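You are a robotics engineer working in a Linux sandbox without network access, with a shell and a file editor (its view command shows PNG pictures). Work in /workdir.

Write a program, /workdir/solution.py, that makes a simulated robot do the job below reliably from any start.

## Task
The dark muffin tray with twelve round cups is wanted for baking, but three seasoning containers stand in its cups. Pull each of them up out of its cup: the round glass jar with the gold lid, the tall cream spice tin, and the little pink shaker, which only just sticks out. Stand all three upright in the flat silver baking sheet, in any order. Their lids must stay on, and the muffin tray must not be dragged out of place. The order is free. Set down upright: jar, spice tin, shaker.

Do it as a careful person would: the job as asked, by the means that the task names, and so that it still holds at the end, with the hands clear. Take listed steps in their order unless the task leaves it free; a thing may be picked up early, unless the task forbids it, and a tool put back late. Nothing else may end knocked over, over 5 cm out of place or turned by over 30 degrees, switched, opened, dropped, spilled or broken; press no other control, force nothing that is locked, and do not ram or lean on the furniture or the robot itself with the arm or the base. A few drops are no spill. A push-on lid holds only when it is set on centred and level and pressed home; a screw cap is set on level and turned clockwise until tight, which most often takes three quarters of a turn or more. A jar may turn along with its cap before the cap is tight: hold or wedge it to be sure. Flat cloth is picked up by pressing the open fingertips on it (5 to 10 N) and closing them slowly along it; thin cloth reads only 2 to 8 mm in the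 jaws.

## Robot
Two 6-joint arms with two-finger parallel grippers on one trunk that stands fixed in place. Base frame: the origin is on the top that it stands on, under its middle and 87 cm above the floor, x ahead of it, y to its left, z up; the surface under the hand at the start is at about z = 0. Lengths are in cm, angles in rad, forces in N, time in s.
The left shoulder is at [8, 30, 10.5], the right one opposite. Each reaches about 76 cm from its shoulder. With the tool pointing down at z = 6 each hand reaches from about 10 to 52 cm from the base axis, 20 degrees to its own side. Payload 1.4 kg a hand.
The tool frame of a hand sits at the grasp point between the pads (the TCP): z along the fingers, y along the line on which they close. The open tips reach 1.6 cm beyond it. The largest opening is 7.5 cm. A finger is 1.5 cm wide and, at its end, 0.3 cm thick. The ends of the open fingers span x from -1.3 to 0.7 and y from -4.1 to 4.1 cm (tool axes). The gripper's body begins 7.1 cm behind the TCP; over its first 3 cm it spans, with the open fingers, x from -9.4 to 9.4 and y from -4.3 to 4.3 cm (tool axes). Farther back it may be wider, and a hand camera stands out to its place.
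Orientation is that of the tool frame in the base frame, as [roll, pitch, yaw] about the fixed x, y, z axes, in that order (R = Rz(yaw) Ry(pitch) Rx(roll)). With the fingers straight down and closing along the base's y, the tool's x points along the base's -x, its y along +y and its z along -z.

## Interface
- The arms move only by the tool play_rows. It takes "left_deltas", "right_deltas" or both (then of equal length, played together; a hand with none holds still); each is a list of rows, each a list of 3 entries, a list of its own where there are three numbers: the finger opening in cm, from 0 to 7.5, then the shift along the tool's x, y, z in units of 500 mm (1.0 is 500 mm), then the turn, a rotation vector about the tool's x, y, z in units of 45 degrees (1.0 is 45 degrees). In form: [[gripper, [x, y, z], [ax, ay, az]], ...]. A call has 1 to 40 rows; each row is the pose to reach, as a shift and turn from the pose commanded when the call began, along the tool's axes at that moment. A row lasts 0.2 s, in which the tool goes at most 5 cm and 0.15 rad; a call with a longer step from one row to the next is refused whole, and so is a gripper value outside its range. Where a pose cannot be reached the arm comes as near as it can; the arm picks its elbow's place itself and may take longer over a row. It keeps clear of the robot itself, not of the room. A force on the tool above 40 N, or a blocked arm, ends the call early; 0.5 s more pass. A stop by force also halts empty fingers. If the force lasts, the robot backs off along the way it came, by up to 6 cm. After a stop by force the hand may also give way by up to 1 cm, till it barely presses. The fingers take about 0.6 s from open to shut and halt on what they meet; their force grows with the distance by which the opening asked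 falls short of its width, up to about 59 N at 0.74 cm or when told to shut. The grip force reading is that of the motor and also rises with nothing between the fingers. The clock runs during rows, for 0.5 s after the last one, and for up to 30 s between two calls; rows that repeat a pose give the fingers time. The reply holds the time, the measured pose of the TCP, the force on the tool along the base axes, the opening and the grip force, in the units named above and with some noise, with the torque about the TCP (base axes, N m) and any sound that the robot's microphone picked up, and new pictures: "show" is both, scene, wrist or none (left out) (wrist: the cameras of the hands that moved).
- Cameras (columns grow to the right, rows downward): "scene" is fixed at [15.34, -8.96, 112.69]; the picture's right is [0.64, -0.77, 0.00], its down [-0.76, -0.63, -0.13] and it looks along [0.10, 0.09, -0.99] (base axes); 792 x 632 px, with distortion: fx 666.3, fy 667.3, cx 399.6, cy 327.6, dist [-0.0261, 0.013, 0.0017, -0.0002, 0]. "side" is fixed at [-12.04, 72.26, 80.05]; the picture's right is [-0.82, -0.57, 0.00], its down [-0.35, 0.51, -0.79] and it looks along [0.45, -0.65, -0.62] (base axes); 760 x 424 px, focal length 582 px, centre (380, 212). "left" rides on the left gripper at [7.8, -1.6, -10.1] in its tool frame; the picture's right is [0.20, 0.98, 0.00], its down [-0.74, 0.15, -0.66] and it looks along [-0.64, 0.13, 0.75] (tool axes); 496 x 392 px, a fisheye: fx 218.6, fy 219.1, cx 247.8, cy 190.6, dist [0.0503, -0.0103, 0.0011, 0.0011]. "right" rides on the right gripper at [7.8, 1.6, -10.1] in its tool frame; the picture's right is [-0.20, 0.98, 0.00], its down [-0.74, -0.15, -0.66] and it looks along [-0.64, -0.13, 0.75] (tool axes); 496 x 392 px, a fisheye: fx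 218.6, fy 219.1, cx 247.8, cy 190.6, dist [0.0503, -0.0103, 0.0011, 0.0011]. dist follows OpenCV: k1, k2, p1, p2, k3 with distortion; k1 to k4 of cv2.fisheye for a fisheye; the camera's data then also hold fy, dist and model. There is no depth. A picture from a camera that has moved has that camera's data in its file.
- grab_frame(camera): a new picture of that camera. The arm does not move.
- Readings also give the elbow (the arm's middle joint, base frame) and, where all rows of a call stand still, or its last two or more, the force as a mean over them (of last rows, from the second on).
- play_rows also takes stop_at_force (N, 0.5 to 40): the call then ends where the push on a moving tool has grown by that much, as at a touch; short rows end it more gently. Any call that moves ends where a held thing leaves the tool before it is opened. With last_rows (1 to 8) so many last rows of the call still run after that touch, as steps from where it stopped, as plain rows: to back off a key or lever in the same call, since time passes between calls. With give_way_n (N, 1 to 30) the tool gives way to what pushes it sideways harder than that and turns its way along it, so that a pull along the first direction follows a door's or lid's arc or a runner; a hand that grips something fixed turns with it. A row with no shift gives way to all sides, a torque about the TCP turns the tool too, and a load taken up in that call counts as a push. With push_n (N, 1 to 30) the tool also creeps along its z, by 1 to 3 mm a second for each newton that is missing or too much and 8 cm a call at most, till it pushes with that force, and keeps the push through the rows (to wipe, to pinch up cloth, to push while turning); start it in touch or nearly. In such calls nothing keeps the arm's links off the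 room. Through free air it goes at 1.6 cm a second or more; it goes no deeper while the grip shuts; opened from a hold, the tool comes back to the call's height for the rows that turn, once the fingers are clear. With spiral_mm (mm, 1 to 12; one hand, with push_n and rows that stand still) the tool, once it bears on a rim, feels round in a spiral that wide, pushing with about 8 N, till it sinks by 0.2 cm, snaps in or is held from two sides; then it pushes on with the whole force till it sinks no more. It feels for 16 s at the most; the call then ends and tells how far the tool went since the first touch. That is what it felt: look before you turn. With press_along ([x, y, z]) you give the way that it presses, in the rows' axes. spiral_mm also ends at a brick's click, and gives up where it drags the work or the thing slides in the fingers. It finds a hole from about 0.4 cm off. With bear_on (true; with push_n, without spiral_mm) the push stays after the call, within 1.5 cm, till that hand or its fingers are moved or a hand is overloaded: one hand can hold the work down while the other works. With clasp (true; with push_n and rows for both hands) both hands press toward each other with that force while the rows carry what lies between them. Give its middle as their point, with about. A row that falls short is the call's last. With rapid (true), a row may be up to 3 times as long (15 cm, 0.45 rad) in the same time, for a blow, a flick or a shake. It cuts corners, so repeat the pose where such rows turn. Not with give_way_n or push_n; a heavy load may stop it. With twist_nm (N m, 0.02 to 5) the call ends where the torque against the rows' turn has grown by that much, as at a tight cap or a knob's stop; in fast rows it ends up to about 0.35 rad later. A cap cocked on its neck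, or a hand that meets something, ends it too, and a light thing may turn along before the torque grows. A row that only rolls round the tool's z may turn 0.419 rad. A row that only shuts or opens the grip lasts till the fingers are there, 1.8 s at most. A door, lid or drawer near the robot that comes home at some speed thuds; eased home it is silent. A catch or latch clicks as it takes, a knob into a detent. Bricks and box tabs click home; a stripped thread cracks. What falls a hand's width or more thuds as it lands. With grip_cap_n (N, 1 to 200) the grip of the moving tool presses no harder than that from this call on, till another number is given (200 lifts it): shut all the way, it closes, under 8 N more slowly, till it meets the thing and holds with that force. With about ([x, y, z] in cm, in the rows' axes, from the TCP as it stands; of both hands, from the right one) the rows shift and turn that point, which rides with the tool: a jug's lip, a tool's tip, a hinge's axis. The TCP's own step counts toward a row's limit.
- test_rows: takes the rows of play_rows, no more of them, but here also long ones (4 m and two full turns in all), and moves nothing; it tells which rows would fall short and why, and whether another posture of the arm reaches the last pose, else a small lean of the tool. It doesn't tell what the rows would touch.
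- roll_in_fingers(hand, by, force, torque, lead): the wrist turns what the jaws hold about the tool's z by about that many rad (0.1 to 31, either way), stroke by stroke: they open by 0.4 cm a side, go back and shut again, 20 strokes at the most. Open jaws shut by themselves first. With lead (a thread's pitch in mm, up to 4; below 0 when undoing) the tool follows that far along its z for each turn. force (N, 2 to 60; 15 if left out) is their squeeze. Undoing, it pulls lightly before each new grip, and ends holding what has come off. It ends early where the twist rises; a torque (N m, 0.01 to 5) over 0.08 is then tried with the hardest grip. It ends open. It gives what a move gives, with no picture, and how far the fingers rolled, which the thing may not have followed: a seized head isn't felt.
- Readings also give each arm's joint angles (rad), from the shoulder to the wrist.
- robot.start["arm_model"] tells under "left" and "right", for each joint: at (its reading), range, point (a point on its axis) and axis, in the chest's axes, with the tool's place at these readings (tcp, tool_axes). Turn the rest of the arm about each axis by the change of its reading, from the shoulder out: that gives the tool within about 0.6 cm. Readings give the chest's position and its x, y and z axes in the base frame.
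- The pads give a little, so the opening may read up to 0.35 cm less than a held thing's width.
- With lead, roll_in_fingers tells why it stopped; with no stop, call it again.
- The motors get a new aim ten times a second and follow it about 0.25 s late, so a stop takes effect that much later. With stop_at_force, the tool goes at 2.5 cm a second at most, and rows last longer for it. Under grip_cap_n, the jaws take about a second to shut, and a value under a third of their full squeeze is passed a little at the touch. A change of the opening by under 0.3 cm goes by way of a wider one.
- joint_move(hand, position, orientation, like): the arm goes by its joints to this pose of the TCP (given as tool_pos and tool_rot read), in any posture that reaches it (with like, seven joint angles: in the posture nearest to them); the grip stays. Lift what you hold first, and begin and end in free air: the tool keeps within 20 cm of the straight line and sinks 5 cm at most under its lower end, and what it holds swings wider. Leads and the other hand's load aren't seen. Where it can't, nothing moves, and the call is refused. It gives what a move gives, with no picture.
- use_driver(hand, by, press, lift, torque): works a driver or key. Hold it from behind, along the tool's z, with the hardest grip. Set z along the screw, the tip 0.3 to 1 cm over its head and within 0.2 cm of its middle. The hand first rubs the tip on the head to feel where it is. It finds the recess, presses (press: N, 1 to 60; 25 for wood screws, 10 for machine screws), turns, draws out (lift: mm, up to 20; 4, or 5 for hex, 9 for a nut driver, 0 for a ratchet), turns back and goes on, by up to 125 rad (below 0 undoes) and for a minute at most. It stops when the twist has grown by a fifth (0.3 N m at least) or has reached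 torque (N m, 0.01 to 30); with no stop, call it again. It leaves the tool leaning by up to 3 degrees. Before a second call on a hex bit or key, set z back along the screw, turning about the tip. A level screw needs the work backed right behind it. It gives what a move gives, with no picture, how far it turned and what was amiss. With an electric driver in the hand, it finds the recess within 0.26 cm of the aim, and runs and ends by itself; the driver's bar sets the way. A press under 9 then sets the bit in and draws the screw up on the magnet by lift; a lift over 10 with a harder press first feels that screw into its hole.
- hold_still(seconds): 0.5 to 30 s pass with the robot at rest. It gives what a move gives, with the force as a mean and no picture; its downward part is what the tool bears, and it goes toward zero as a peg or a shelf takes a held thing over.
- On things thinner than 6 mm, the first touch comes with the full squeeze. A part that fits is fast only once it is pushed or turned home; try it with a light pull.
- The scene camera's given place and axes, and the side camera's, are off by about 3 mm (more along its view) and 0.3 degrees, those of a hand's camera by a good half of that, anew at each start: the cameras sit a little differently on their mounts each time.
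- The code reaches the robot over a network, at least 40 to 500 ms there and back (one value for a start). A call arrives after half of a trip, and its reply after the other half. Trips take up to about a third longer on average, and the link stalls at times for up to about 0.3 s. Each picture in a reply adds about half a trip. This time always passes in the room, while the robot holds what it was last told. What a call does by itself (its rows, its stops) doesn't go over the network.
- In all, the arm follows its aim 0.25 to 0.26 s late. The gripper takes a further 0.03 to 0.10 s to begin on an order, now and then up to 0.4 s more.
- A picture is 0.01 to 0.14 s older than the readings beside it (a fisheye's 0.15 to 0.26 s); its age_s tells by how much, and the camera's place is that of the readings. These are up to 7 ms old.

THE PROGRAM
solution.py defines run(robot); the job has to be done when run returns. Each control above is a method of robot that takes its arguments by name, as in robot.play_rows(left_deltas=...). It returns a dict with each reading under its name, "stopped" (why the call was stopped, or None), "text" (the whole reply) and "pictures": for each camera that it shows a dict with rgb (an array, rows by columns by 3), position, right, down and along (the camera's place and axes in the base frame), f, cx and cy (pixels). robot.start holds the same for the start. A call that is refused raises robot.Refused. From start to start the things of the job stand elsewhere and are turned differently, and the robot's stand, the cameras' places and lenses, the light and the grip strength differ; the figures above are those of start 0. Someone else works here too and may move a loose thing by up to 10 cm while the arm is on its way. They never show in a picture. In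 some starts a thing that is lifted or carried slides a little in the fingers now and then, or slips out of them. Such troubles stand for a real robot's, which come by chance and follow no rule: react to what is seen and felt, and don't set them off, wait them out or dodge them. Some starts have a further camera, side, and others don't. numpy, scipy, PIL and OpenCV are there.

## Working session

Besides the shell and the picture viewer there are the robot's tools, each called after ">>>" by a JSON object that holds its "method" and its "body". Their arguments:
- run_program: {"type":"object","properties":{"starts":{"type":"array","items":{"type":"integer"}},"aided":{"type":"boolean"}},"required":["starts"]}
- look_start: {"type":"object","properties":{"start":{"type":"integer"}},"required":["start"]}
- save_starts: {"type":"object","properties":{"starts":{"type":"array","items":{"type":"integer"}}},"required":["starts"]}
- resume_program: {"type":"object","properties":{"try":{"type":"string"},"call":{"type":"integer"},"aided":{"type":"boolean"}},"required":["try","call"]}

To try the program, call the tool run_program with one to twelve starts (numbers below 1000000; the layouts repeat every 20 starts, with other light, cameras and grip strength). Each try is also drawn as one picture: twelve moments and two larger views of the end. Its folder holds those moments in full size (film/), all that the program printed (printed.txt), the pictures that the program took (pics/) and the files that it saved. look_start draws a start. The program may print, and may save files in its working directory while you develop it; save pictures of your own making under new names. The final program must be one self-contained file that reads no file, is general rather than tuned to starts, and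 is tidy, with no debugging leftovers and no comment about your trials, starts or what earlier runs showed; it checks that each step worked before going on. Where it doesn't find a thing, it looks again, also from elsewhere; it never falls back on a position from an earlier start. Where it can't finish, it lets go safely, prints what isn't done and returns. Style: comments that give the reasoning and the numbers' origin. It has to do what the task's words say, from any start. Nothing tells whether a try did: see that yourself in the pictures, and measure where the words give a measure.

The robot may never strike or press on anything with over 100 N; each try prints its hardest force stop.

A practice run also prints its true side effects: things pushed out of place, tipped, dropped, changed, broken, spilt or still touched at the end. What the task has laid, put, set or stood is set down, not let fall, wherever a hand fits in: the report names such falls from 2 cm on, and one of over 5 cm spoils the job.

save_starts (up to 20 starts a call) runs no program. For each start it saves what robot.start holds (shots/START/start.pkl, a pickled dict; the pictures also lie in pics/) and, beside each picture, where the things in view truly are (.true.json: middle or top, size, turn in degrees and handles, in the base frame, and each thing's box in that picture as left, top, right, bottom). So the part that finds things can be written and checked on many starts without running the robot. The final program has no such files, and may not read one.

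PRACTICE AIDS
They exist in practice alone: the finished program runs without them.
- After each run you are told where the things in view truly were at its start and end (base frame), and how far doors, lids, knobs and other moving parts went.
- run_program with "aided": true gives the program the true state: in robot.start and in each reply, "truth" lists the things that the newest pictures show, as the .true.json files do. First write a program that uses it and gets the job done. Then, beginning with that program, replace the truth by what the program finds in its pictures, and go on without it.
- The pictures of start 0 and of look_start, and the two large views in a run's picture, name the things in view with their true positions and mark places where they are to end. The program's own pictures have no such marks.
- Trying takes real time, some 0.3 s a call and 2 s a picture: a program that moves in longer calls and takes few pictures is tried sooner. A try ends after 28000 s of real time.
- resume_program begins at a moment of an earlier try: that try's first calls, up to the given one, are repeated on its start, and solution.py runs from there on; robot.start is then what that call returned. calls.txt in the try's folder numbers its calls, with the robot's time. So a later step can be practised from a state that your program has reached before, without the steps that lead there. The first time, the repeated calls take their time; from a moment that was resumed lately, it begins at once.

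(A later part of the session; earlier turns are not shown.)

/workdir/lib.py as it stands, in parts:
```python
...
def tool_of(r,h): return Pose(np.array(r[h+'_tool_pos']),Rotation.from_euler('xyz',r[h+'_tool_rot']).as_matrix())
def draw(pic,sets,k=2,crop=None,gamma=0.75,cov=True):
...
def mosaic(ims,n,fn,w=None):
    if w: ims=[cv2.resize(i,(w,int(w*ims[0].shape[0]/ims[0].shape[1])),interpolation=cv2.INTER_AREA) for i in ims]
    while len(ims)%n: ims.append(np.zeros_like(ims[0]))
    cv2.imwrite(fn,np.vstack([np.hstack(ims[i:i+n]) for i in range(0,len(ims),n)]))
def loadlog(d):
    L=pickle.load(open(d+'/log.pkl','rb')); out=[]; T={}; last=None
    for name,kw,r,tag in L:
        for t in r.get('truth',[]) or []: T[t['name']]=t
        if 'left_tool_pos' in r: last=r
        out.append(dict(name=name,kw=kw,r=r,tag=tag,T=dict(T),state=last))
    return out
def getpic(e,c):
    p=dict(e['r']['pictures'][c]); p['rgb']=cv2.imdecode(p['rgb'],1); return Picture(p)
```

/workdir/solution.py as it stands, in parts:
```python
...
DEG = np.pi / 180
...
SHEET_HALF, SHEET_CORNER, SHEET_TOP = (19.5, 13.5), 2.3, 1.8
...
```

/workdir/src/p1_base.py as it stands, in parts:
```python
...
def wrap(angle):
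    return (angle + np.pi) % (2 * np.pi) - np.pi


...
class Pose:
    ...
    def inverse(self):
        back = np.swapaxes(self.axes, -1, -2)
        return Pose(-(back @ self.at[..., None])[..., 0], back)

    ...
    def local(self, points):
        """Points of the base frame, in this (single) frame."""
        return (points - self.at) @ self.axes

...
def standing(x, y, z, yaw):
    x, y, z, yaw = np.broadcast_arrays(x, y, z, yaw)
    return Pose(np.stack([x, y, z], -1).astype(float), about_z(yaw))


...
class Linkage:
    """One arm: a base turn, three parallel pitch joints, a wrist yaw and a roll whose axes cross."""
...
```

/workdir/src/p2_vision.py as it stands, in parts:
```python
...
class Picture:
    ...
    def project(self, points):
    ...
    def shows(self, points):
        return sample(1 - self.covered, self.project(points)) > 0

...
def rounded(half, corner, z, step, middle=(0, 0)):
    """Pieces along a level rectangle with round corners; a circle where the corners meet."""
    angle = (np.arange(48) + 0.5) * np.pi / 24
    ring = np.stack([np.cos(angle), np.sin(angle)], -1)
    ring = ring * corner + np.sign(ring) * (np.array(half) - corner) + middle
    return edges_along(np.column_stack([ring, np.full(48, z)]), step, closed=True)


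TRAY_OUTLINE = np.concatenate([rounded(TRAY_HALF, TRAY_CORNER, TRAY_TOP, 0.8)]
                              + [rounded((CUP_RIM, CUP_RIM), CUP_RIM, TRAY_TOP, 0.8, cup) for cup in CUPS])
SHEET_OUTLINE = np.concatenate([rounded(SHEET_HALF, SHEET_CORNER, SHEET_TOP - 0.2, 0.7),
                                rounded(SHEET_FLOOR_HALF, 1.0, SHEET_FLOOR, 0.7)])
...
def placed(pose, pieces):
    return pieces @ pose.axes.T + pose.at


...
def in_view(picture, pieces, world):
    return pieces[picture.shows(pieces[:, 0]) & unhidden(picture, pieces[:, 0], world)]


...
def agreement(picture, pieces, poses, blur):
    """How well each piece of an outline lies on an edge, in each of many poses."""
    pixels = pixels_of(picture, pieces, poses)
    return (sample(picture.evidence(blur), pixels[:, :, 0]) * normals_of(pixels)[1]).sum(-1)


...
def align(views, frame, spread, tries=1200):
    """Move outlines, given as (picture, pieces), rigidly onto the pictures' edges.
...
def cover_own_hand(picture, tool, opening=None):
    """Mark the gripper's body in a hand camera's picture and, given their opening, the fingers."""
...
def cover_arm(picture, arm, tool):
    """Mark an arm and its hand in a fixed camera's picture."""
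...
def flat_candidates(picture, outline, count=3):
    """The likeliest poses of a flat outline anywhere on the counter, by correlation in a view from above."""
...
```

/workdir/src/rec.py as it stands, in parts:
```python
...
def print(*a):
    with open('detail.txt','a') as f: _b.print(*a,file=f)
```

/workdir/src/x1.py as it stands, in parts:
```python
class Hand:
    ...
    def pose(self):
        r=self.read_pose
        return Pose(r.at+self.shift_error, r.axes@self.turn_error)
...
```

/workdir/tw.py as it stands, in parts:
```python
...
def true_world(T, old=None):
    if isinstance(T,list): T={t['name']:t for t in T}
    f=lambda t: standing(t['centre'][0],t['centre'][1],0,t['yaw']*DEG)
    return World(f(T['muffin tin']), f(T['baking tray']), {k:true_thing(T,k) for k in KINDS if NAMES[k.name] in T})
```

```bash
cd /workdir; cat src/p3_plan.py; cat lib.py tw.py cam.py src/rec.py
```

```text
# ------------------------------------------------------------------ planning

LEANS = np.arange(20, 61, 5) * DEG
RESERVE = 0.7        # of reach, kept for the corrections that the hand's camera will ask for
TIGHT = 0.8          # least gap to anything that is not to be touched
ROOMY = 4.0          # gaps under this count against a plan
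LOOK_BACK = 10.0     # the hand looks at a thing from this far back, with its tips still clear of it
CLEAR_OF_TRAY = TRAY_TOP + 2.5     # height of a carried thing's foot


def gaps(arm, tool, opening, world, fingers_low=False):
    """For tool poses: the reserve of reach, the wrist's yaw, and the least gap round arm and hand.

    With fingers_low the fingers may come down to the ground, as they do round the shaker.
    """
    reserve, yaw, joints = arm.solve(tool)
    links, link_radii = arm.arm_balls(joints)
    hand, fingers = arm.hand_balls(), arm.finger_balls(opening)
    centres = np.concatenate([links, tool.place(np.concatenate([hand, fingers])[:, :3])], -2)
    radii = np.concatenate([link_radii, hand[:, 3], fingers[:, 3]])
    ground = from_ground(world, centres) + 0.5       # heights are better known than places
    if fingers_low:
        ground[..., -len(fingers):] = np.inf
    gap = np.minimum(from_things(world, centres), ground)
    gap[..., len(link_radii):] = np.minimum(gap[..., len(link_radii):], from_robot(arm, centres[..., len(link_radii):, :]))
    return reserve, yaw, (gap - radii).min(-1)


def from_robot(arm, points):
    mast = np.hypot(points[..., 0], points[..., 1]) - MAST_RADIUS
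    mount = np.hypot(points[..., 0] - arm.base[0], np.abs(points[..., 1]) - abs(arm.base[1])) - SHOULDER_RADIUS
    return np.minimum(mast, mount)


def strain(reserve, yaw, gap):
    """Cost of a pose: infinite where it won't do, and growing as reach or room run out."""
    cost = 0.4 * np.maximum(ROOMY - gap, 0) ** 2 + 0.5 * np.maximum(3 - reserve, 0) ** 2 + 3 * yaw ** 2
    return np.where((reserve > RESERVE) & (gap > TIGHT), cost, np.inf)


@dataclass
class Move:
    """How one thing gets from where it is to its spot."""
    cost: float
    kind: Kind
    arm: Linkage
    width: float       # of the thing between the jaws
    grasp: Pose        # the tool, on the thing where it is
    release: Pose      # the tool, on the thing at its spot
    spot: Pose


def opening_for(kind, width):
    return min(width + kind.play, FULL_OPENING)


def grasps(arm, kind, world):
    """Ways to take hold of a standing thing, by lean and heading: their costs, tool poses and widths.

    The fingers lean outward: pointing straight down, a hand reaches neither far nor high enough.
    """
    pose = world.things[kind]
    if kind.is_round:
        heading = arm.bearing(pose.at) + np.arange(-60, 61, 15) * DEG
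        width = np.full(len(heading), 2 * kind.half[0])
    else:
        heading = pose.yaw + np.arange(4) * np.pi / 2
        width = 2 * np.array(kind.half)[[1, 0, 1, 0]]
    tool = leaning(pose.at + pose.axes[:, 2] * kind.hold, heading[None, :], LEANS[:, None])
    lift = CLEAR_OF_TRAY - pose.at[2]
    stations = [tool, tool.backed(LOOK_BACK / 2), tool.backed(LOOK_BACK), tool.shifted(UP * lift)]
    opening = opening_for(kind, width.max())
    cost = np.max([strain(*gaps(arm, s, opening, world.without(kind), fingers_low=True)) for s in stations], 0)
    # The narrow way round leaves the jaws more play and gives the pads the broad faces.
    return cost + 12 * (LEANS[:, None] - kind.lean) ** 2 + 1.5 * (width - width.min()), tool, width


def sheet_spots(kind, world):
    """Places for a thing's foot on the sheet, and what speaks against each."""
    room = np.array(SHEET_FLOOR_HALF) - np.hypot(*kind.half) / (np.sqrt(2) if kind.is_round else 1) - 2.0
    grid = np.array([(u, v, SHEET_FLOOR) for u in np.linspace(-room[0], room[0], 13)
                     for v in np.linspace(-room[1], room[1], 7)])
    spots = world.sheet.place(grid)
    cost = 0.5 * np.maximum(2.5 + outside(grid, room), 0) ** 2
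    # The sheet may jut over the counter's edge, and weight out there would tip it. The counter is
    # sure to lie under the robot and under the middles of the sheet and the tray, so also between.
    borne = cv2.convexHull(np.float32([world.sheet.at[:2], world.tray.at[:2], (0, 40), (0, -40)]))
    beyond = np.array([-cv2.pointPolygonTest(borne, (float(x), float(y)), True) for x, y, _ in spots])
    cost += 0.1 * np.maximum(beyond, 0) ** 2
    apart = from_things(world, spots + UP * 2) - max(kind.half)
    return spots, np.where(apart > 2.5, cost + 0.3 * np.maximum(7 - apart, 0) ** 2, np.inf)


def releases(arm, kind, lean, hold, opening, world):
    """Ways to stand a thing on the sheet, by spot and heading: their costs and tool poses."""
    spots, spot_cost = sheet_spots(kind, world)
    heading = arm.bearing(spots)[:, None] + np.arange(-30, 31, 15) * DEG
    tool = leaning(spots[:, None] + UP * hold, heading, lean)
    stations = [tool, tool.backed(LOOK_BACK), tool.shifted(UP * (CLEAR_OF_TRAY - SHEET_FLOOR))]
    cost = np.max([strain(*gaps(arm, s, opening, world, fingers_low=True)) for s in stations], 0)
    return cost + spot_cost[:, None], tool


def best_move(arms, kind, world):
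    """The easiest way for one arm to take a thing to the sheet, or None."""
    best = None
    for arm in arms:
        grasp_cost, grasp, width = grasps(arm, kind, world)
        for row in np.argsort(grasp_cost.min(1)):
            column = grasp_cost[row].argmin()
            if grasp_cost[row, column] >= (best.cost if best else np.inf):
                break
            tool = grasp[row, column]
            cost, release = releases(arm, kind, LEANS[row], kind.hold, opening_for(kind, width[column] + 1), world.without(kind))
            cost = cost + grasp_cost[row, column] + 0.03 * np.linalg.norm(release.at - tool.at, axis=-1)
            pick = np.unravel_index(cost.argmin(), cost.shape)
            if cost[pick] < (best.cost if best else np.inf):
                spot = release[pick] @ tool.inverse() @ world.things[kind]
                best = Move(cost[pick], kind, arm, width[column], tool, release[pick], spot)
    return best


def plan(arms, kinds, world):
    """Moves for these things, in the order that gets most of them done, and that most easily."""
    options = [[]]
    for kind in kinds:
        move = best_move(arms, kind, world)
        if move:
            rest = [k for k in kinds if k is not kind]
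            options.append([move] + plan(arms, rest, world.with_thing(kind, move.spot)))
    return min(options, key=lambda moves: (-len(moves), sum(m.cost for m in moves)))


def arc(arm, start, goal, share, bulge=0.0):
    """Tool poses at shares of the way round the arm's base, bulging outward by so much in the middle."""
    bearing = arm.bearing(start.at) + share * wrap(arm.bearing(goal.at) - arm.bearing(start.at))
    distance = arm.distance(start.at) * (1 - share) + arm.distance(goal.at) * share + bulge * np.sin(np.pi * share)
    at = np.stack([arm.base[0] + distance * np.cos(bearing), arm.base[1] + distance * np.sin(bearing),
                   start.at[2] * (1 - share) + goal.at[2] * share], -1)
    # The hand swings round with the arm; only what is left of its turn is spread over the way.
    swing = about_z(bearing - bearing[0])
    rest = turn_between(start.axes, about_z(-wrap(arm.bearing(goal.at) - bearing[0])) @ goal.axes)
    return Pose(at, swing @ turned(share[:, None] * rest) @ start.axes)


def route(arm, start, goal, opening, world, load=None):
    """The lowest and shortest roomy way between two tool poses, or None. `load` is points in tool axes."""
    share = np.linspace(0, 1, 41)
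    best, best_cost = None, np.inf
    for rise, ramp, bulge in itertools.product((0, 2, 4, 7, 10, 14), (0.06, 0.3), (0, -5, 5, -10, 10, -16, -24)):
        way = arc(arm, start, goal, np.clip((share - 0.06) / 0.88, 0, 1), bulge)
        top = min(start.at[2], goal.at[2]) + rise
        raised = np.clip(np.minimum(share, 1 - share) / ramp, 0, 1)
        way.at[:, 2] += raised * np.maximum(top - way.at[:, 2], 0)
        reserve, _, gap = gaps(arm, way, opening, world)
        if load is not None:
            points = way.place(load)
            others = np.minimum(from_things(world, points), from_robot(arm, points))
            gap = np.minimum(gap, np.minimum(others, from_ground(world, points) + 1.5).min(-1))
        if reserve.min() < min(RESERVE / 2, reserve[0] - 0.1) or gap.min() < min(TIGHT, gap[0] - 0.1):
            continue
        length = np.linalg.norm(np.diff(way.at, axis=0), axis=1).sum()
        cost = 0.1 * length + 0.3 * rise + 1.5 * max(ROOMY - gap.min(), 0) ** 2 + 2 * np.mean(np.maximum(ROOMY - gap, 0) ** 2)
        if cost < best_cost:
            best, best_cost = way, cost
    return best
import time,sys,glob,os
from cam import *
for _f in sorted(glob.glob('/workdir/src/p*.py')): exec(compile(open(_f).read(),_f,'exec'))
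exec(open('/workdir/tw.py').read())
def tool_of(r,h): return Pose(np.array(r[h+'_tool_pos']),Rotation.from_euler('xyz',r[h+'_tool_rot']).as_matrix())
def draw(pic,sets,k=2,crop=None,gamma=0.75,cov=True):
    im=np.clip(255*(pic.rgb[:,:,::-1]/255.)**gamma,0,255).astype(np.uint8)
    im=cv2.resize(im,None,fx=k,fy=k,interpolation=cv2.INTER_CUBIC)
    if cov:
        cs,_=cv2.findContours(cv2.resize(pic.covered,None,fx=k,fy=k,interpolation=cv2.INTER_NEAREST),cv2.RETR_LIST,cv2.CHAIN_APPROX_SIMPLE); cv2.drawContours(im,cs,-1,(255,128,0),1)
    for P,col in sets:
        if P.ndim==3: P=P[:,0]
        for u,v in pic.project(P):
            if abs(u)<3000 and abs(v)<3000: cv2.circle(im,(int(round(((u+.5)*k-.5)*8)),int(round(((v+.5)*k-.5)*8))),8,col,-1,cv2.LINE_AA,3)
    return im
def mosaic(ims,n,fn,w=None):
    if w: ims=[cv2.resize(i,(w,int(w*ims[0].shape[0]/ims[0].shape[1])),interpolation=cv2.INTER_AREA) for i in ims]
    while len(ims)%n: ims.append(np.zeros_like(ims[0]))
    cv2.imwrite(fn,np.vstack([np.hstack(ims[i:i+n]) for i in range(0,len(ims),n)]))
def loadlog(d):
    L=pickle.load(open(d+'/log.pkl','rb')); out=[]; T={}; last=None
    for name,kw,r,tag in L:
        for t in r.get('truth',[]) or []: T[t['name']]=t
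        if 'left_tool_pos' in r: last=r
        out.append(dict(name=name,kw=kw,r=r,tag=tag,T=dict(T),state=last))
    return out
def getpic(e,c):
    p=dict(e['r']['pictures'][c]); p['rgb']=cv2.imdecode(p['rgb'],1); return Picture(p)
# truth -> World helper (dev)
NAMES={'jar':'clove jar','spice tin':'flowered spice tin','shaker':'salt shaker'}
LIDS={'jar':'clove jar lid','spice tin':'spice tin lid','shaker':'salt shaker lid'}
def true_thing(T,k):
    t=T[NAMES[k.name]]; l=T.get(LIDS[k.name],t); c=np.array(t['centre']); d=np.array(l['centre'])-c
    tilt=t['tilt']*DEG; h=d[:2]/(np.linalg.norm(d[:2])+1e-9) if abs(np.linalg.norm(d)-k.height/2+(0.55 if k.is_round else 0))<.3 else np.zeros(2)
    z=np.r_[h*np.sin(tilt),np.cos(tilt)]; z/=np.linalg.norm(z)
    ax=np.cross(UP,z); R=turned(ax/(np.linalg.norm(ax)+1e-9)*np.arccos(z[2]))@about_z(t['yaw']*DEG)
    return Pose(c-z*t['size'][2]/2,R)
def true_world(T, old=None):
    if isinstance(T,list): T={t['name']:t for t in T}
    f=lambda t: standing(t['centre'][0],t['centre'][1],0,t['yaw']*DEG)
    return World(f(T['muffin tin']), f(T['baking tray']), {k:true_thing(T,k) for k in KINDS if NAMES[k.name] in T})
import numpy as np, cv2, pickle, json, glob
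def load(i): return pickle.load(open(f'/workdir/shots/{i}/start.pkl','rb'))
def truth(i):
    T={}
    for f in sorted(glob.glob(f'/workdir/shots/{i}/pics/*.true.json')):
        for t in json.load(open(f))['things']: T.setdefault(t['name'],t)
    return T
def proj(p,X):
    X=np.atleast_2d(np.asarray(X,float))-np.asarray(p['position'])
    x,y,z=X@np.asarray(p['right']),X@np.asarray(p['down']),X@np.asarray(p['along'])
    m=p.get('model'); d=p.get('dist')
    if m=='fisheye':
        r=np.hypot(x,y); th=np.arctan2(r,z); t2=th*th
        s=th*(1+t2*(d[0]+t2*(d[1]+t2*(d[2]+t2*d[3]))))/np.maximum(r,1e-9)
        u,v=x*s,y*s
    else:
        u,v=x/z,y/z
        if d is not None:
            r2=u*u+v*v; k=1+r2*(d[0]+r2*(d[1]+r2*d[4]))
            u,v=u*k+2*d[2]*u*v+d[3]*(r2+2*u*u), v*k+d[2]*(r2+2*v*v)+2*d[3]*u*v
    return np.stack([p['f']*u+p['cx'],p.get('fy',p['f'])*v+p['cy']],-1)
import pickle as _pickle, zlib as _zlib, traceback as _tb
class Recorder:
    def __init__(s, robot):
        s._r=robot; s.start=robot.start; s.Refused=robot.Refused; s.log=[('start',{},s.pack(robot.start),'start')]; s.truth={}; s.tag=''; s.note(robot.start)
    def note(s,r):
        for t in r.get('truth',[]) or []: s.truth[t['name']]=t
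    def pack(s,r):
        r=dict(r); r['pictures']={k:{**p,'rgb':cv2.imencode('.png',np.asarray(p['rgb']))[1]} for k,p in r.get('pictures',{}).items()}
        return r
    def __getattr__(s,name):
        f=getattr(s._r,name)
        def call(**kw):
            r=f(**kw); s.note(r); s.log.append((name,kw,s.pack(r),s.tag)); return r
        return call
    def save(s): _pickle.dump(s.log,open('log.pkl','wb'))
import builtins as _b
_out=open('detail.txt','w') if False else None
def print(*a):
    with open('detail.txt','a') as f: _b.print(*a,file=f)
```

```bash
cd /workdir; cat src/x1.py; cat t_sc.py; cat t_err3.py; ls runs; nproc; free -g
```

```text
class Hand:
    def __init__(self, robot, side):
        self.robot, self.side = robot, side
        self.arm = Linkage(side, robot.start)
        self.shift_error, self.turn_error = np.zeros(3), np.eye(3)
        self.opening = FULL_OPENING
        self.reply = robot.start
    def reading(self, name): return np.array(self.reply[f"{self.side}_{name}"])
    @property
    def read_pose(self): return Pose(self.reading("tool_pos"), Rotation.from_euler("xyz", self.reading("tool_rot")).as_matrix())
    @property
    def pose(self):
        r=self.read_pose
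        return Pose(r.at+self.shift_error, r.axes@self.turn_error)
    def rows(self, way, step):
        now=self.pose
        way=Pose(np.concatenate([[now.at],way.at]),np.concatenate([[now.axes],way.axes]))
        rot=Rotation.from_matrix(way.axes)
        run=np.concatenate([[0],np.cumsum(np.maximum(np.linalg.norm(np.diff(way.at,axis=0),axis=1),(rot[:-1].inv()*rot[1:]).magnitude()*35)+1e-6)])
        n=int(min(max(1.4*run[-1]/step,1)+1,40)); s=np.arange(1,n+1)/n
        s=(s-0.4*np.sin(2*np.pi*s)/(2*np.pi))*run[-1]; s=np.minimum(s,run[-1])
        at=np.stack([np.interp(s,run,way.at[:,k]) for k in range(3)],-1)
        axes=Slerp(run,rot)(s).as_matrix()@self.turn_error.T
        r=self.read_pose
        return [[float(self.opening),((a-now.at)@r.axes/50).tolist(),(Rotation.from_matrix(r.axes.T@x).as_rotvec()/(np.pi/4)).tolist()] for a,x in zip(at,axes)]
    def play(self, rows, **kw):
        self.reply=self.robot.play_rows(**{self.side+'_deltas':rows},**kw)
        return self.reply
    def go(self, way, step=3.0, **kw):
        if way.at.ndim==1: way=way[None]
        self.play(self.rows(way,step),**kw)
        self.show('go',way[-1])
    def show(self,what,goal=None):
        p=self.pose
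        print('  %-8s %-5s t%.1f'%(self.robot.tag,what,self.reply['clock']),np.round(p.at,2),'' if goal is None else 'err %s %s'%(np.round(p.at-goal.at,2),np.round(turn_between(goal.axes,p.axes)/DEG,1)),'F',self.reading('contact_force'),'op',self.reading('opening'),'g',self.reading('gripper_force'),self.reply['stopped'] or '', self.reply.get('sound',''))
    def jaws(self, opening, n=4, **kw):
        self.opening=opening
        self.play([[float(opening),[0,0,0],[0,0,0]]]*n,**kw); self.show('jaws')
    def look(self, world, fit=True):
        r=self.robot.grab_frame(camera=self.side)
        pic=Picture(r['pictures'][self.side]); read=self.read_pose
        cover_own_hand(pic,read,float(self.reading('opening')))
        if not fit: return
        pic.pose=self.pose@read.inverse()@pic.pose
        P=placed(world.tray,TRAY_OUTLINE); P=P[unhidden(pic,P[:,0],world)&pic.shows(P[:,0])]
        m=align(pic,P,self.pose.at,[.6,.6,.6,.05,.05,.05])
        true=m.motion.inverse()@self.pose
        if fit is True: self.shift_error=true.at-read.at; self.turn_error=read.axes.T@true.axes
        print('  look',len(P),'sup %.2f'%m.support,np.round(true.at-read.at,2),np.round(turn_between(read.axes,true.axes)/DEG,1))
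def tr(robot,kind):
    t=robot.truth[NAMES[kind.name]]; l=robot.truth[{'jar':'clove jar lid','spice tin':'spice tin lid','shaker':'salt shaker lid'}[kind.name]]
    print('    TRUE',t['centre'],'yaw',t['yaw'],'tilt',t['tilt'],'foot',t['foot_top_z'][0],'lid d %.2f'%np.linalg.norm(np.array(t['centre'])-l['centre']),'tray',robot.truth['muffin tin']['centre'][:2],'sheet',robot.truth['baking tray']['centre'][:2])
def park_pose(arm):
    b=arm.sign*80*DEG
    return leaning(np.array([arm.base[0]+28*np.cos(b),arm.base[1]+28*np.sin(b),24.]),b,40*DEG)
def job(robot):
    hands={s:Hand(robot,s) for s in ('left','right')}
    robot.tag='park'
    for h in hands.values():
        up=leaning(h.pose.at*(1,1,0)+24*UP,h.arm.bearing(h.pose.at),40*DEG)
        way=arc(h.arm,up,park_pose(h.arm),np.linspace(0,1,20))
        h.go(way,4.0)
    robot.tag='survey'
    robot.grab_frame(camera='scene'); robot.grab_frame(camera='side')
    world=true_world(robot.truth)
    todo=list(KINDS)
    while todo:
        world=true_world(robot.truth)
        m=plan([h.arm for h in hands.values()],todo,world)[0]; k=m.kind; h=hands[m.arm.side]; todo.remove(k)
        print('==',k.name,h.side,'lean %.0f'%(np.arccos(-m.grasp.axes[2,2])/DEG),'w',m.width)
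        robot.tag='pre'; h.opening=opening_for(k,m.width)
        h.go(route(h.arm,h.pose,m.grasp.backed(LOOK_BACK),h.opening,world),3.5)
        robot.grab_frame(camera='scene'); tr(robot,k)
        w2=true_world(robot.truth)
        if np.linalg.norm(w2.things[k].at-world.things[k].at)>0.5 or np.linalg.norm(w2.sheet.at-world.sheet.at)>0.5:
            print('MOVED'); todo.append(k); h.go(route(h.arm,h.pose,park_pose(h.arm),h.opening,w2),3.5); continue
        h.look(world)
        robot.tag='mid'; h.go(m.grasp.backed(6 if k is not SHAKER else 4),1.5); h.look(world)
        robot.tag='in'; h.go(m.grasp.backed(1.0),1.0); h.go(m.grasp,0.6); h.look(world,'show'); tr(robot,k)
        robot.tag='grip'; h.jaws(0,6,grip_cap_n=GRIP); h.look(world,False); tr(robot,k)
        held=h.pose.inverse()@world.things[k]
        robot.tag='lift'; h.go(m.grasp.shifted(UP*(CLEAR_OF_TRAY-world.things[k].at[2])),0.7); h.look(world,False); tr(robot,k)
        robot.tag='carry'
        way=route(h.arm,h.pose,m.release.shifted(UP*(CLEAR_OF_TRAY-SHEET_FLOOR)),m.width,world.without(k),held.place(skin(k)))
        h.go(way,2.5); h.look(world,False); robot.grab_frame(camera='scene'); tr(robot,k)
        if h.reading('opening')>1:
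            robot.tag='above'; h.go(m.release.shifted(UP*1.6),1.0); h.look(world,False); tr(robot,k)
            robot.tag='down'
            for i in range(7):
                r=h.read_pose
                h.play([[0,(r.axes.T@(-0.2*j*UP)/50).tolist(),[0,0,0]] for j in (1,2,2)]); h.show('step'); tr(robot,k)
            h.look(world,False)
            robot.tag='open'; h.jaws(opening_for(k,m.width+1),5); tr(robot,k)
        else: print('LOST'); h.jaws(7.5)
        robot.tag='back'; h.go(h.pose.backed(LOOK_BACK),1.5); h.look(world,False); tr(robot,k)
        world=true_world(robot.truth)
        robot.tag='park'; h.go(route(h.arm,h.pose,park_pose(h.arm),h.opening,world),4.0)
        robot.tag='survey'; robot.grab_frame(camera='scene'); robot.grab_frame(camera='side')
GRIP=25
def run(robot):
    robot=Recorder(robot)
    try: job(robot)
    except Exception: print(_tb.format_exc())
    robot.save()
from lib import *
np.set_printoptions(suppress=True,linewidth=200)
def err(k,p,t): return '%.1f/%d/%d'%(np.linalg.norm(middle_of(k,p).at-middle_of(k,t).at),np.arccos(min(1,p.axes[:,2]@t.axes[:,2]))/DEG,0 if k.is_round else abs(wrap(2*(p.yaw-t.yaw)))/2/DEG) if p else 'NONE'
for d in sorted(glob.glob(sys.argv[1])):
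    L=loadlog(d); arms=[Linkage(h,L[0]['r']) for h in ('left','right')]
    es=[e for e in L if e['name']=='grab_frame' and e['tag']=='survey' and e['kw']['camera']=='scene']
    for e in (es[0],es[-1]):
        t0=time.time(); pic=getpic(e,'scene'); tw=true_world(e['T'])
        for a in arms: cover_arm(pic,a,tool_of(e['state'],a.side))
        tr=find_flat([pic],TRAY_OUTLINE); sh=find_flat([pic],SHEET_OUTLINE); w=World(tr,sh)
        o='tray %s sheet %s %.1f'%(np.round(tr.at-tw.tray.at,1)[:2],np.round(sh.at-tw.sheet.at,1)[:2],wrap(2*(sh.yaw-tw.sheet.yaw))/2/DEG)
        off=tr.at-tw.tray.at
        for k in KINDS:
            p=find_thing([pic],k,w); t=tw.things[k].shifted(off)
            if p: w.things[k]=p
            _,s,c=refine([pic],k,t,w,(0.3, 0.3, 0.05, 0.02, 0.02, 0.12))
            o+=' | %s %s (%.2f %.2f)'%(k.name[:3],err(k,p,t),s,c)
        print(d[9:],o,'%.0fs'%(time.time()-t0))
from t_err import *
import collections
np.set_printoptions(suppress=True,linewidth=200)
D=pickle.load(open('err.pkl','rb')); G=collections.defaultdict(list)
for x in D:
    if x[2] in ('start','pre','mid'): G[x[:2]].append(x)
W=np.array([1/.15]*3+[1/(.5*DEG)]*3)
def design(x,mode):
    d,h,tag,q,t,u,m,n=x; t=Pose(*t);u=Pose(*u);T,J,A,Q=fk(m,q)
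    e=np.r_[u.at-t.at,turn_between(t.axes,u.axes)]
    T0,J0,_,_=fk(m,m['at']); H=J.copy()
    if 'home' in mode: H[:3]-=J0[:3]
    if 'htool' in mode: H[:3]-=T.axes@T0.axes.T@J0[:3]
    cols=[H*1.7*DEG]
    Z=np.zeros((3,3))
    cols.append(np.vstack([T.axes,Z])*(1.0 if 'tool' in mode.split() else .15))
    cols.append(np.vstack([np.eye(3),Z])*(1.0 if 'base' in mode else .1))
    if 'flex' in mode:
        tau=np.array([A[j]@np.cross(np.mean(list(Q[j+1:])+[T.at],0)-Q[j],-UP)*(6-j)/100 for j in range(6)])
        cols.append((J*tau)[:,1:4]*np.array([.7,1.5,5])*DEG)
    return np.hstack(cols),e
for mode in ['plain','home','htool','base','tool','home flex','base flex','base tool flex','htool flex']:
    R=[];C=[]
    for k,xs in G.items():
        HE=[design(x,mode) for x in xs]
        H=np.vstack([W[:,None]*a for a,b in HE]); e=np.concatenate([W*b for a,b in HE])
        th=np.linalg.solve(H.T@H+np.eye(H.shape[1]),H.T@e)
        if len(xs)>3: R+= [b-a@th for a,b in HE]
        # predict the other looks from the last two only
        H=np.vstack([W[:,None]*a for a,b in HE[-2:]]); e=np.concatenate([W*b for a,b in HE[-2:]])
        th=np.linalg.solve(H.T@H+np.eye(H.shape[1]),H.T@e); C+=[b-a@th for a,b in HE[:-2]]
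    f=lambda R:np.round(np.sqrt(np.mean(np.array(R)**2,0))*[1,1,1,57,57,57],2)
    print('%-16s'%mode,'fit',f(R),'pred',f(C))
002_start0
003_start0
004_start1
004_start10
004_start11
004_start13
004_start2
004_start3
004_start4
004_start5
004_start6
004_start7
004_start8
004_start9
2
               total        used        free      shared  buff/cache   available
Mem:               3           0           3           0           0           3
Swap:              0           0           0
```

```bash
cd /workdir; cat > t_sh.py <<'EOF'
from lib import *
np.set_printoptions(suppress=True,linewidth=200)
ims=[]
for d in sorted(glob.glob(sys.argv[1])):
    L=loadlog(d); arms=[Linkage(h,L[0]['r']) for h in ('left','right')]
    es=[e for e in L if e['name']=='grab_frame' and e['tag']=='survey' and e['kw']['camera']=='scene']
    e=es[0]
    pic=getpic(e,'scene'); tw=true_world(e['T'])
    for a in arms: cover_arm(pic,a,tool_of(e['state'],a.side))
    o=''
    for g in flat_candidates(pic,SHEET_OUTLINE)+[tw.sheet]:
        P=placed(g,SHEET_OUTLINE); P=P[pic.shows(P[:,0])]
        m=align([(pic,P)],g,(0.4, 0.4, 0, 0, 0, 0.015), 300); p=m.motion@g
        o+=' | %s %.0f sup %.2f sh %.2f'%(np.round(p.at-tw.sheet.at,1)[:2],wrap(2*(p.yaw-tw.sheet.yaw))/2/DEG,m.support,len(P)/len(SHEET_OUTLINE))
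    print(d[9:],o)
    im=draw(pic,[(placed(p,SHEET_OUTLINE),(0,0,255))],3,gamma=1.0)
    c=np.int32(pic.project(p.at)*3); im=cv2.getRectSubPix(im,(900,900),(float(c[0]),float(c[1]))); ims.append(im)
mosaic(ims[:4],2,'v/a.png')
EOF
python3 t_sh.py 'runs/00[34]*'
```

```text
start0  | [-0.1 -0.9] 1 sup 0.47 sh 1.00 | [ -9.1 -46.6] 60 sup 0.49 sh 1.00 | [-2. -2.] 1 sup 0.40 sh 1.00 | [ 0.  -0.7] 0 sup 0.47 sh 1.00
start1  | [0.6 0. ] -0 sup 0.91 sh 1.00 | [-1.   1.1] -0 sup 0.68 sh 1.00 | [ -6.6 -42. ] -55 sup 0.47 sh 1.00 | [0.6 0. ] -0 sup 0.91 sh 1.00
start10  | [-0.3 -0.5] -0 sup 0.70 sh 1.00 | [-11.3 -43.6] 46 sup 0.51 sh 1.00 | [ 30.5 -79.3] 46 sup 0.44 sh 1.00 | [-0.3 -0.4] -0 sup 0.67 sh 1.00
start11  | [-0.2  0.6] -1 sup 0.66 sh 1.00 | [-1.6  0.4] -1 sup 0.51 sh 1.00 | [ 0.3 -1.2] -2 sup 0.39 sh 1.00 | [-0.2  0.6] -1 sup 0.69 sh 1.00
start13  | [ 0.6 -0.7] 0 sup 0.51 sh 1.00 | [-1.  -0.9] 1 sup 0.53 sh 1.00 | [-15.9 -37.6] 89 sup 0.47 sh 1.00 | [ 0.5 -0.5] -1 sup 0.49 sh 1.00
start2  | [-0.1  0.2] 1 sup 0.53 sh 1.00 | [0.4 2.3] 0 sup 0.53 sh 1.00 | [-0.6 -0.8] -0 sup 0.36 sh 1.00 | [0.  0.2] 0 sup 0.60 sh 1.00
start3  | [-0.4  0.1] 0 sup 0.49 sh 1.00 | [ -8.9 -39.6] -6 sup 0.47 sh 1.00 | [-0.2 -1.8] 0 sup 0.53 sh 1.00 | [-0.4  0.1] 0 sup 0.51 sh 1.00
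start4  | [ 0.5 -0.1] 0 sup 0.57 sh 1.00 | [ 6.2 -1. ] 1 sup 0.30 sh 1.00 | [-0.9  0. ] -0 sup 0.39 sh 1.00 | [ 0.5 -0.1] 0 sup 0.55 sh 1.00
start5  | [-0.1 -0.8] 1 sup 0.67 sh 1.00 | [-13.3 -43.6] -77 sup 0.47 sh 1.00 | [ 28.6 -30.1] -77 sup 0.44 sh 1.00 | [-0.1 -0.8] 1 sup 0.67 sh 1.00
start6  | [ 0.3 -0.2] 0 sup 0.77 sh 1.00 | [ 2.3 -0.6] 1 sup 0.51 sh 1.00 | [-1.9  0.1] -0 sup 0.48 sh 1.00 | [ 0.3 -0.2] -0 sup 0.66 sh 1.00
start7  | [0.4 0.6] -0 sup 0.87 sh 0.97 | [-1.3  1.1] -0 sup 0.62 sh 0.97 | [ 2.4 -0.2] -0 sup 0.52 sh 1.00 | [0.4 0.5] -0 sup 0.85 sh 0.99
start8  | [-0.6 -0.1] 1 sup 0.69 sh 0.95 | [  0.6 -41.5] -90 sup 0.42 sh 1.00 | [-2.4 -0.2] 1 sup 0.53 sh 0.98 | [-0.6 -0.1] 1 sup 0.66 sh 0.93
start9  | [ 0.2 -0.5] -0 sup 0.68 sh 1.00 | [ 0.5 46.5] 88 sup 0.43 sh 1.00 | [-1.8 -0.6] -0 sup 0.57 sh 1.00 | [ 0.2 -0.5] -0 sup 0.69 sh 1.00
```

View /workdir/v/a.png

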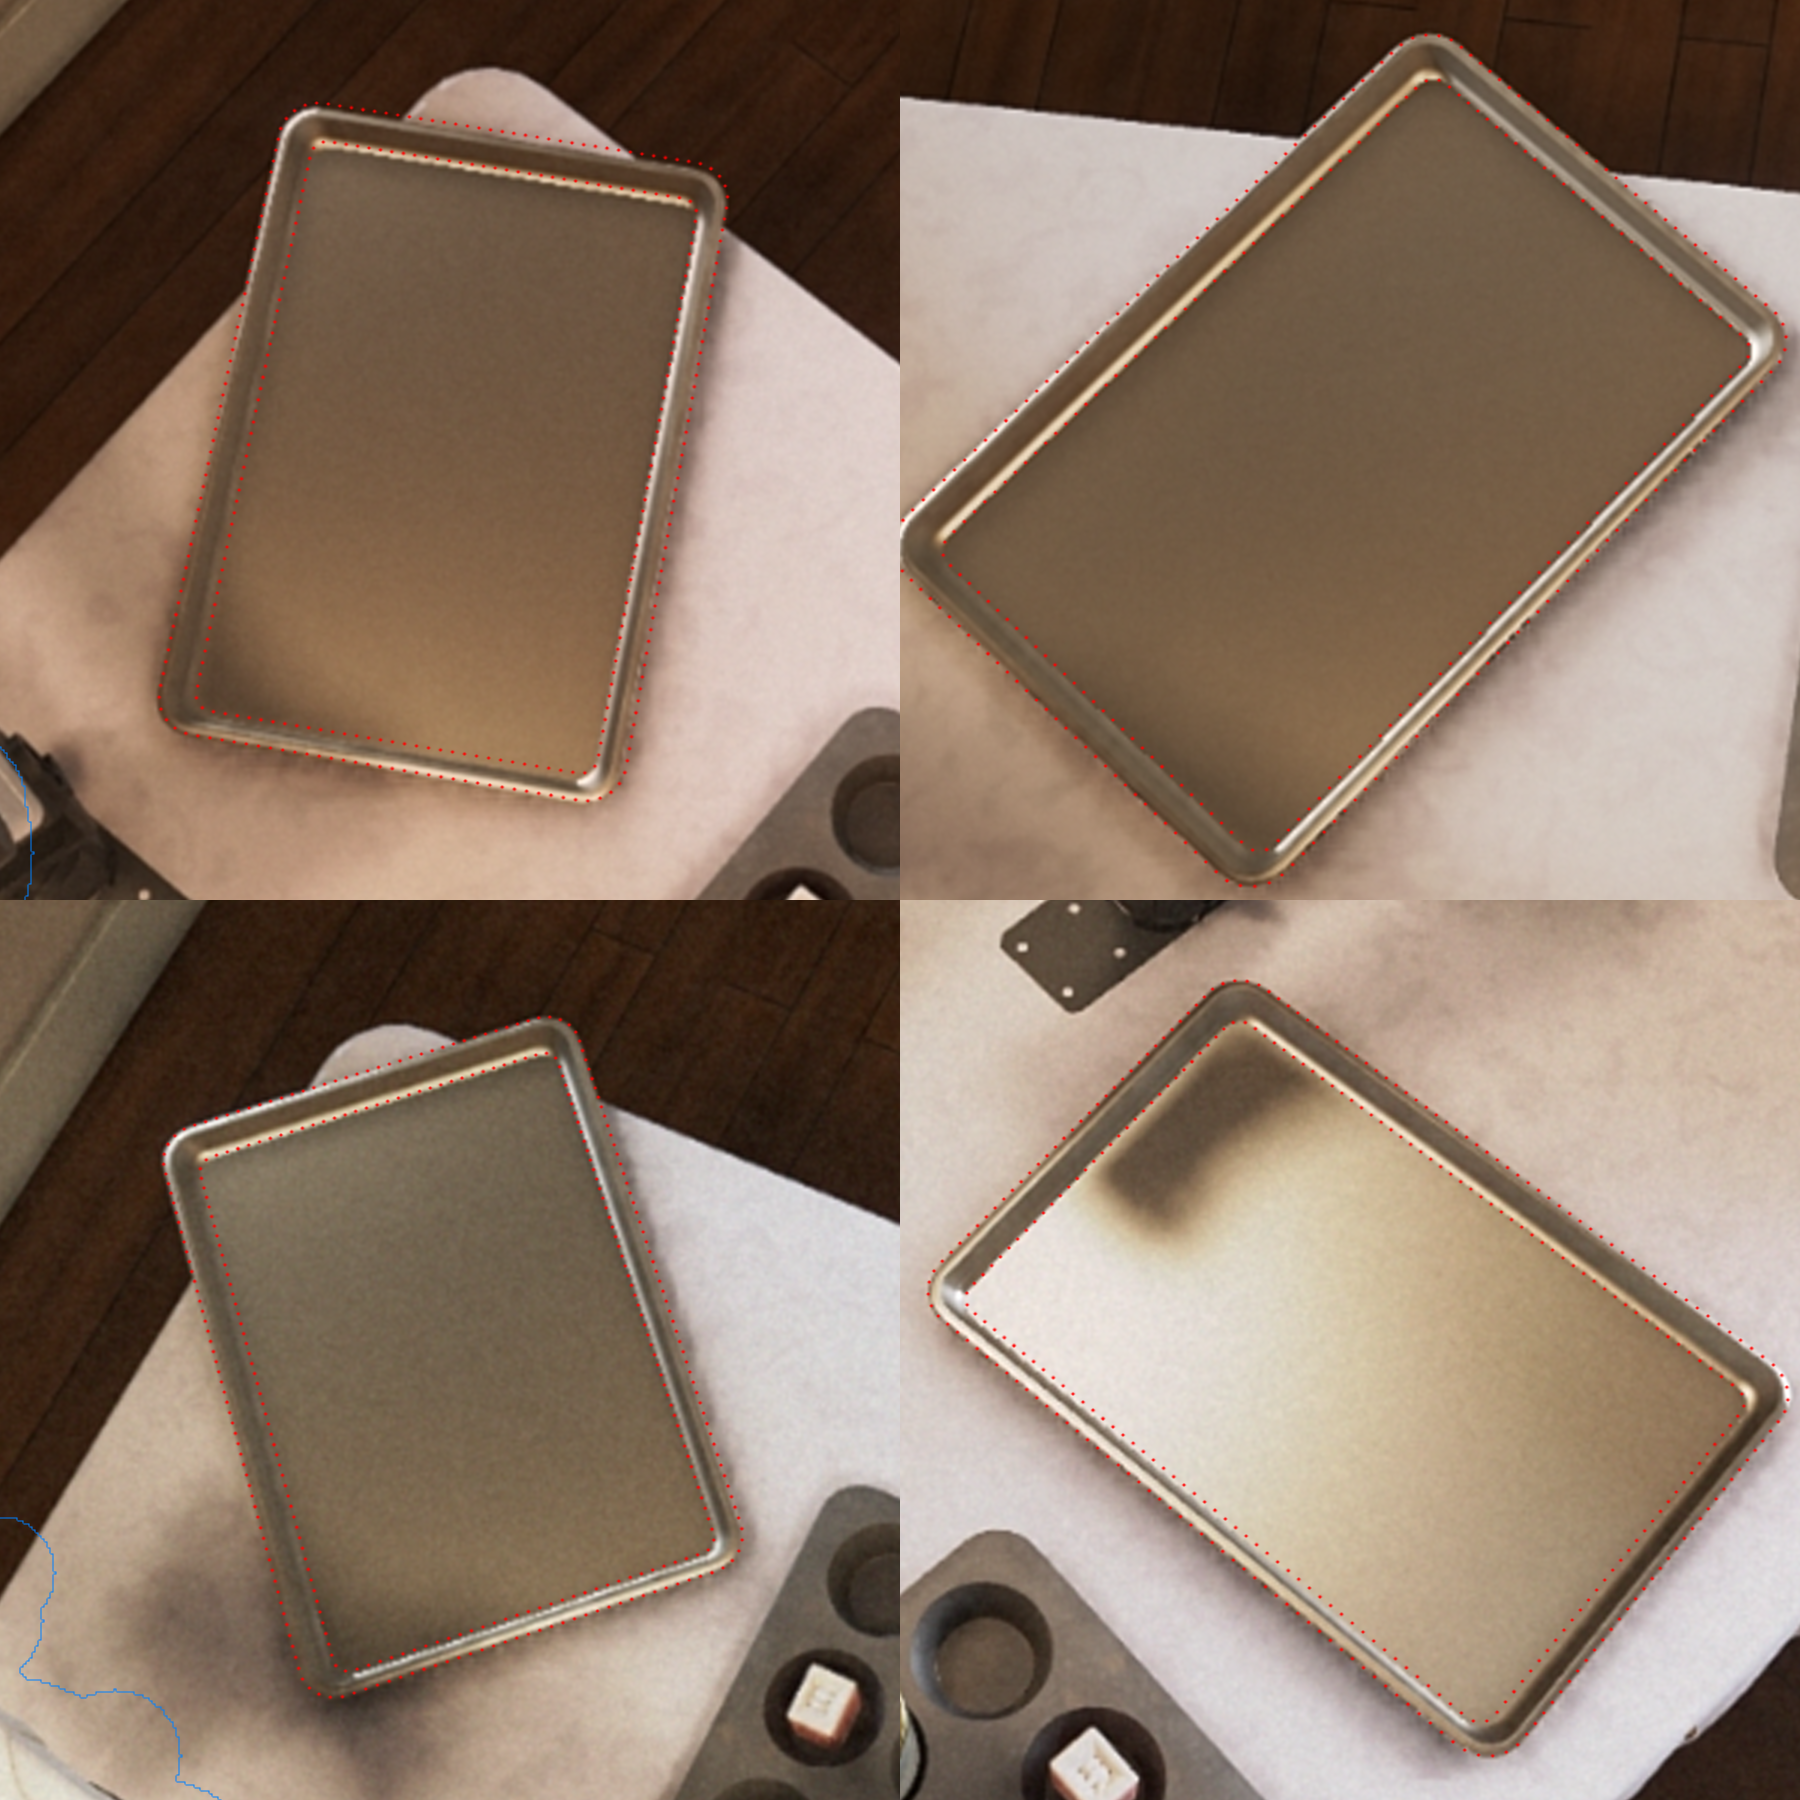

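```bash
cd /workdir; cat > t_sh2.py <<'EOF'
from lib import *
np.set_printoptions(suppress=True,linewidth=220)
ds=np.arange(-2.6,0.31,0.1); zs=np.arange(0,2.01,0.2)
S={'scene':[], 'hand':[], 'side':[]}
for d in sorted(glob.glob('runs/00[34]*')):
    L=loadlog(d); arms=[Linkage(h,L[0]['r']) for h in ('left','right')]
    es=[e for e in L if e['name']=='grab_frame' and e['tag']=='survey'][:2]
    es+=[e for e in L if e['name']=='grab_frame' and e['tag'] in('back','carry') and e['kw']['camera']!='scene']
    for e in es:
        c=e['kw']['camera']; pic=getpic(e,c); tw=true_world(e['T'])
        if c in('scene','side'):
            for a in arms: cover_arm(pic,a,tool_of(e['state'],a.side))
            m=align([(pic,in_view(pic,placed(tw.tray,TRAY_OUTLINE),tw))],pic.pose,(.3,.3,.8,.005,.005,.005))
            if c=='scene': print(d,np.round(pic.pose.local((m.motion.inverse()@pic.pose).at),2),m.support)
        else:
            cover_own_hand(pic,tool_of(e['state'],c),7.5)
            P=in_view(pic,placed(tw.tray,TRAY_OUTLINE),tw)
            if len(P)<150: continue
            m=align([(pic,P)],pic.pose,(1,1,1,.05,.05,.05))
            if m.support<.75: continue
            c='hand'
        pic.pose=m.motion.inverse()@pic.pose
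        A=np.zeros((len(zs),len(ds)))
        for i,z in enumerate(zs):
            for j,dd in enumerate(ds):
                P=placed(tw.sheet,rounded(np.add(SHEET_HALF,dd),max(SHEET_CORNER+dd,.5),z,.7)); P=P[pic.shows(P[:,0])]
                if len(P)>10: A[i,j]=agreement(pic,P,standing([0],0,0,0),0.5).mean()
        S[c].append(A)
for c in S:
    print(c,len(S[c])); print('   ',np.int32(np.round(ds*10)))
    for z,row in zip(zs,np.mean(S[c],0)): print('%.1f'%z,np.array2string(np.int32(row*100),formatter={'int':lambda v:'%3d'%v}))
EOF
python3 t_sh2.py
```

```text
runs/003_start0 [-0.1  -0.14 -0.3 ] 0.8471910112359551
runs/004_start1 [-0.02  0.1  -0.42] 0.9140271493212669
runs/004_start10 [-0.04 -0.09 -0.2 ] 0.9103139013452914
runs/004_start11 [-0.1   0.09 -0.27] 0.9320843091334895
runs/004_start13 [0.19 0.06 0.03] 0.9559164733178654
runs/004_start2 [-0.   -0.04 -0.27] 0.9651474530831099
runs/004_start3 [ 0.12 -0.07 -0.34] 0.8764044943820225
runs/004_start4 [ 0.01 -0.16  0.14] 0.9634703196347032
runs/004_start5 [-0.12  0.16 -0.3 ] 0.9426605504587156
runs/004_start6 [-0.04 -0.01  0.33] 0.8591954022988506
runs/004_start7 [ 0.12 -0.08 -0.29] 0.9027149321266968
runs/004_start8 [ 0.1  -0.08  0.1 ] 0.8856502242152466
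runs/004_start9 [ 0.14  0.05 -0.28] 0.9758771929824561
scene 13
    [-26 -25 -24 -23 -22 -21 -20 -19 -18 -17 -16 -15 -14 -13 -12 -11 -10  -9  -8  -7  -6  -5  -4  -3  -2  -1   0   1   2   3]
0.0 [ 10  12  13  15  18  24  33  46  62  74  81  81  80  80  80  78  74  69  67  64  62  60  58  57  57  59  64  68  71  73]
0.2 [ 10  12  13  15  17  22  34  51  68  79  82  80  78  80  80  78  72  67  63  60  59  60  60  60  60  61  65  70  73  75]
0.4 [ 11  12  13  15  17  24  38  56  71  79  81  79  79  80  80  77  69  63  59  57  58  60  63  64  64  65  67  71  74  77]
0.6 [ 11  13  14  16  20  29  43  58  70  77  79  80  81  81  79  74  65  58  55  55  58  62  66  68  69  69  69  71  75  77]
0.8 [ 12  13  15  19  26  35  46  57  66  73  78  82  83  81  76  69  59  52  52  56  60  65  69  73  75  74  71  71  75  76]
1.0 [ 12  15  19  24  31  39  48  55  62  70  78  83  83  79  72  62  52  49  53  58  64  68  73  76  79  78  74  72  73  74]
1.2 [ 15  19  24  29  35  42  47  53  61  70  78  81  80  75  66  55  48  48  55  63  69  73  76  79  81  81  77  73  71  71]
1.4 [ 19  23  28  33  38  42  46  53  61  70  75  77  75  69  60  51  46  48  58  69  76  78  78  79  81  82  80  75  70  67]
1.6 [ 23  27  31  35  38  42  47  54  62  68  70  70  68  62  55  49  46  51  64  76  82  82  78  78  81  83  82  77  69  62]
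1.8 [ 26  30  33  35  39  44  49  55  61  64  64  63  60  56  52  48  49  57  70  81  86  85  79  76  79  83  82  77  68  56]
2.0 [ 28  31  33  37  41  46  50  55  58  59  58  56  53  51  50  50  56  65  76  84  87  85  79  76  78  81  81  76  64  52]
hand 5
    [-26 -25 -24 -23 -22 -21 -20 -19 -18 -17 -16 -15 -14 -13 -12 -11 -10  -9  -8  -7  -6  -5  -4  -3  -2  -1   0   1   2   3]
0.0 [ 13  13  14  16  16  18  20  22  23  25  28  32  35  34  35  40  44  49  50  50  51  53  54  53  53  52  51  51  51  50]
0.2 [ 18  18  20  22  24  27  30  32  33  35  38  40  38  37  41  46  49  50  50  52  54  54  53  51  49  48  48  48  47  46]
0.4 [ 23  25  27  30  32  35  37  39  41  45  47  46  44  48  51  52  51  49  47  47  47  46  44  43  42  42  42  42  41  39]
0.6 [ 29  32  35  37  40  41  44  45  47  51  51  50  54  57  57  55  50  44  41  38  36  34  33  33  33  34  35  34  32  31]
0.8 [ 36  39  42  45  46  47  49  50  52  52  51  53  55  55  53  48  42  40  38  36  32  28  25  23  23  24  25  26  26  30]
1.0 [ 42  45  46  47  47  48  49  50  51  50  50  52  51  49  43  38  36  34  33  29  26  23  21  21  22  22  23  25  30  35]
1.2 [ 40  41  40  41  40  41  45  49  50  49  50  49  45  38  32  28  26  24  23  22  22  23  26  29  32  34  36  38  41  43]
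1.4 [ 31  32  32  32  34  40  45  45  44  43  42  37  32  26  23  23  23  23  23  24  26  29  34  40  45  47  50  51  52  53]
1.6 [ 27  28  29  30  34  37  36  33  32  29  27  24  22  22  25  27  29  30  30  32  36  41  47  51  52  54  56  58  62  61]
1.8 [ 25  26  28  29  29  29  24  22  22  22  22  22  23  26  29  31  31  33  36  43  50  55  57  56  56  59  63  64  62  56]
2.0 [ 22  24  25  25  24  22  20  22  24  25  24  25  27  29  30  31  34  39  46  52  56  57  57  60  63  66  65  59  53  48]
side 13
    [-26 -25 -24 -23 -22 -21 -20 -19 -18 -17 -16 -15 -14 -13 -12 -11 -10  -9  -8  -7  -6  -5  -4  -3  -2  -1   0   1   2   3]
0.0 [ 20  21  22  24  26  31  38  48  59  68  75  78  80  80  79  77  77  78  77  75  71  66  61  56  54  52  51  52  54  56]
0.2 [ 20  21  23  24  27  33  41  53  66  74  78  80  81  81  80  79  77  75  73  72  68  63  57  52  50  50  52  55  58  61]
0.4 [ 21  22  24  27  31  38  48  59  68  75  78  79  79  80  81  79  75  72  69  67  63  59  55  51  50  52  55  59  62  64]
0.6 [ 21  24  27  32  39  47  54  62  68  73  76  77  78  79  79  76  72  68  64  61  58  56  55  54  55  57  60  62  64  65]
0.8 [ 23  27  32  38  46  52  57  62  66  69  73  76  77  77  75  71  67  63  59  56  55  56  59  61  63  64  64  65  65  66]
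1.0 [ 26  31  37  44  50  55  58  61  63  67  72  74  74  72  68  63  59  55  53  53  55  59  65  70  72  71  69  66  65  66]
1.2 [ 31  37  42  48  52  55  56  59  62  66  69  70  68  65  60  54  50  49  51  55  60  66  73  77  79  77  74  70  67  66]
1.4 [ 37  42  46  50  52  54  55  57  59  62  63  62  60  56  51  46  44  46  53  61  69  74  79  81  81  81  78  75  71  67]
1.6 [ 42  46  49  51  51  52  53  55  55  55  54  52  49  47  44  43  44  49  59  70  77  81  82  82  82  81  80  78  75  69]
1.8 [ 45  48  49  50  50  51  51  51  49  47  44  41  40  40  41  44  50  56  66  76  82  84  83  82  81  82  81  80  75  67]
2.0 [ 47  48  48  48  48  48  47  45  42  39  35  34  35  38  43  50  58  65  72  78  82  83  82  81  81  82  81  77  71  60]
```

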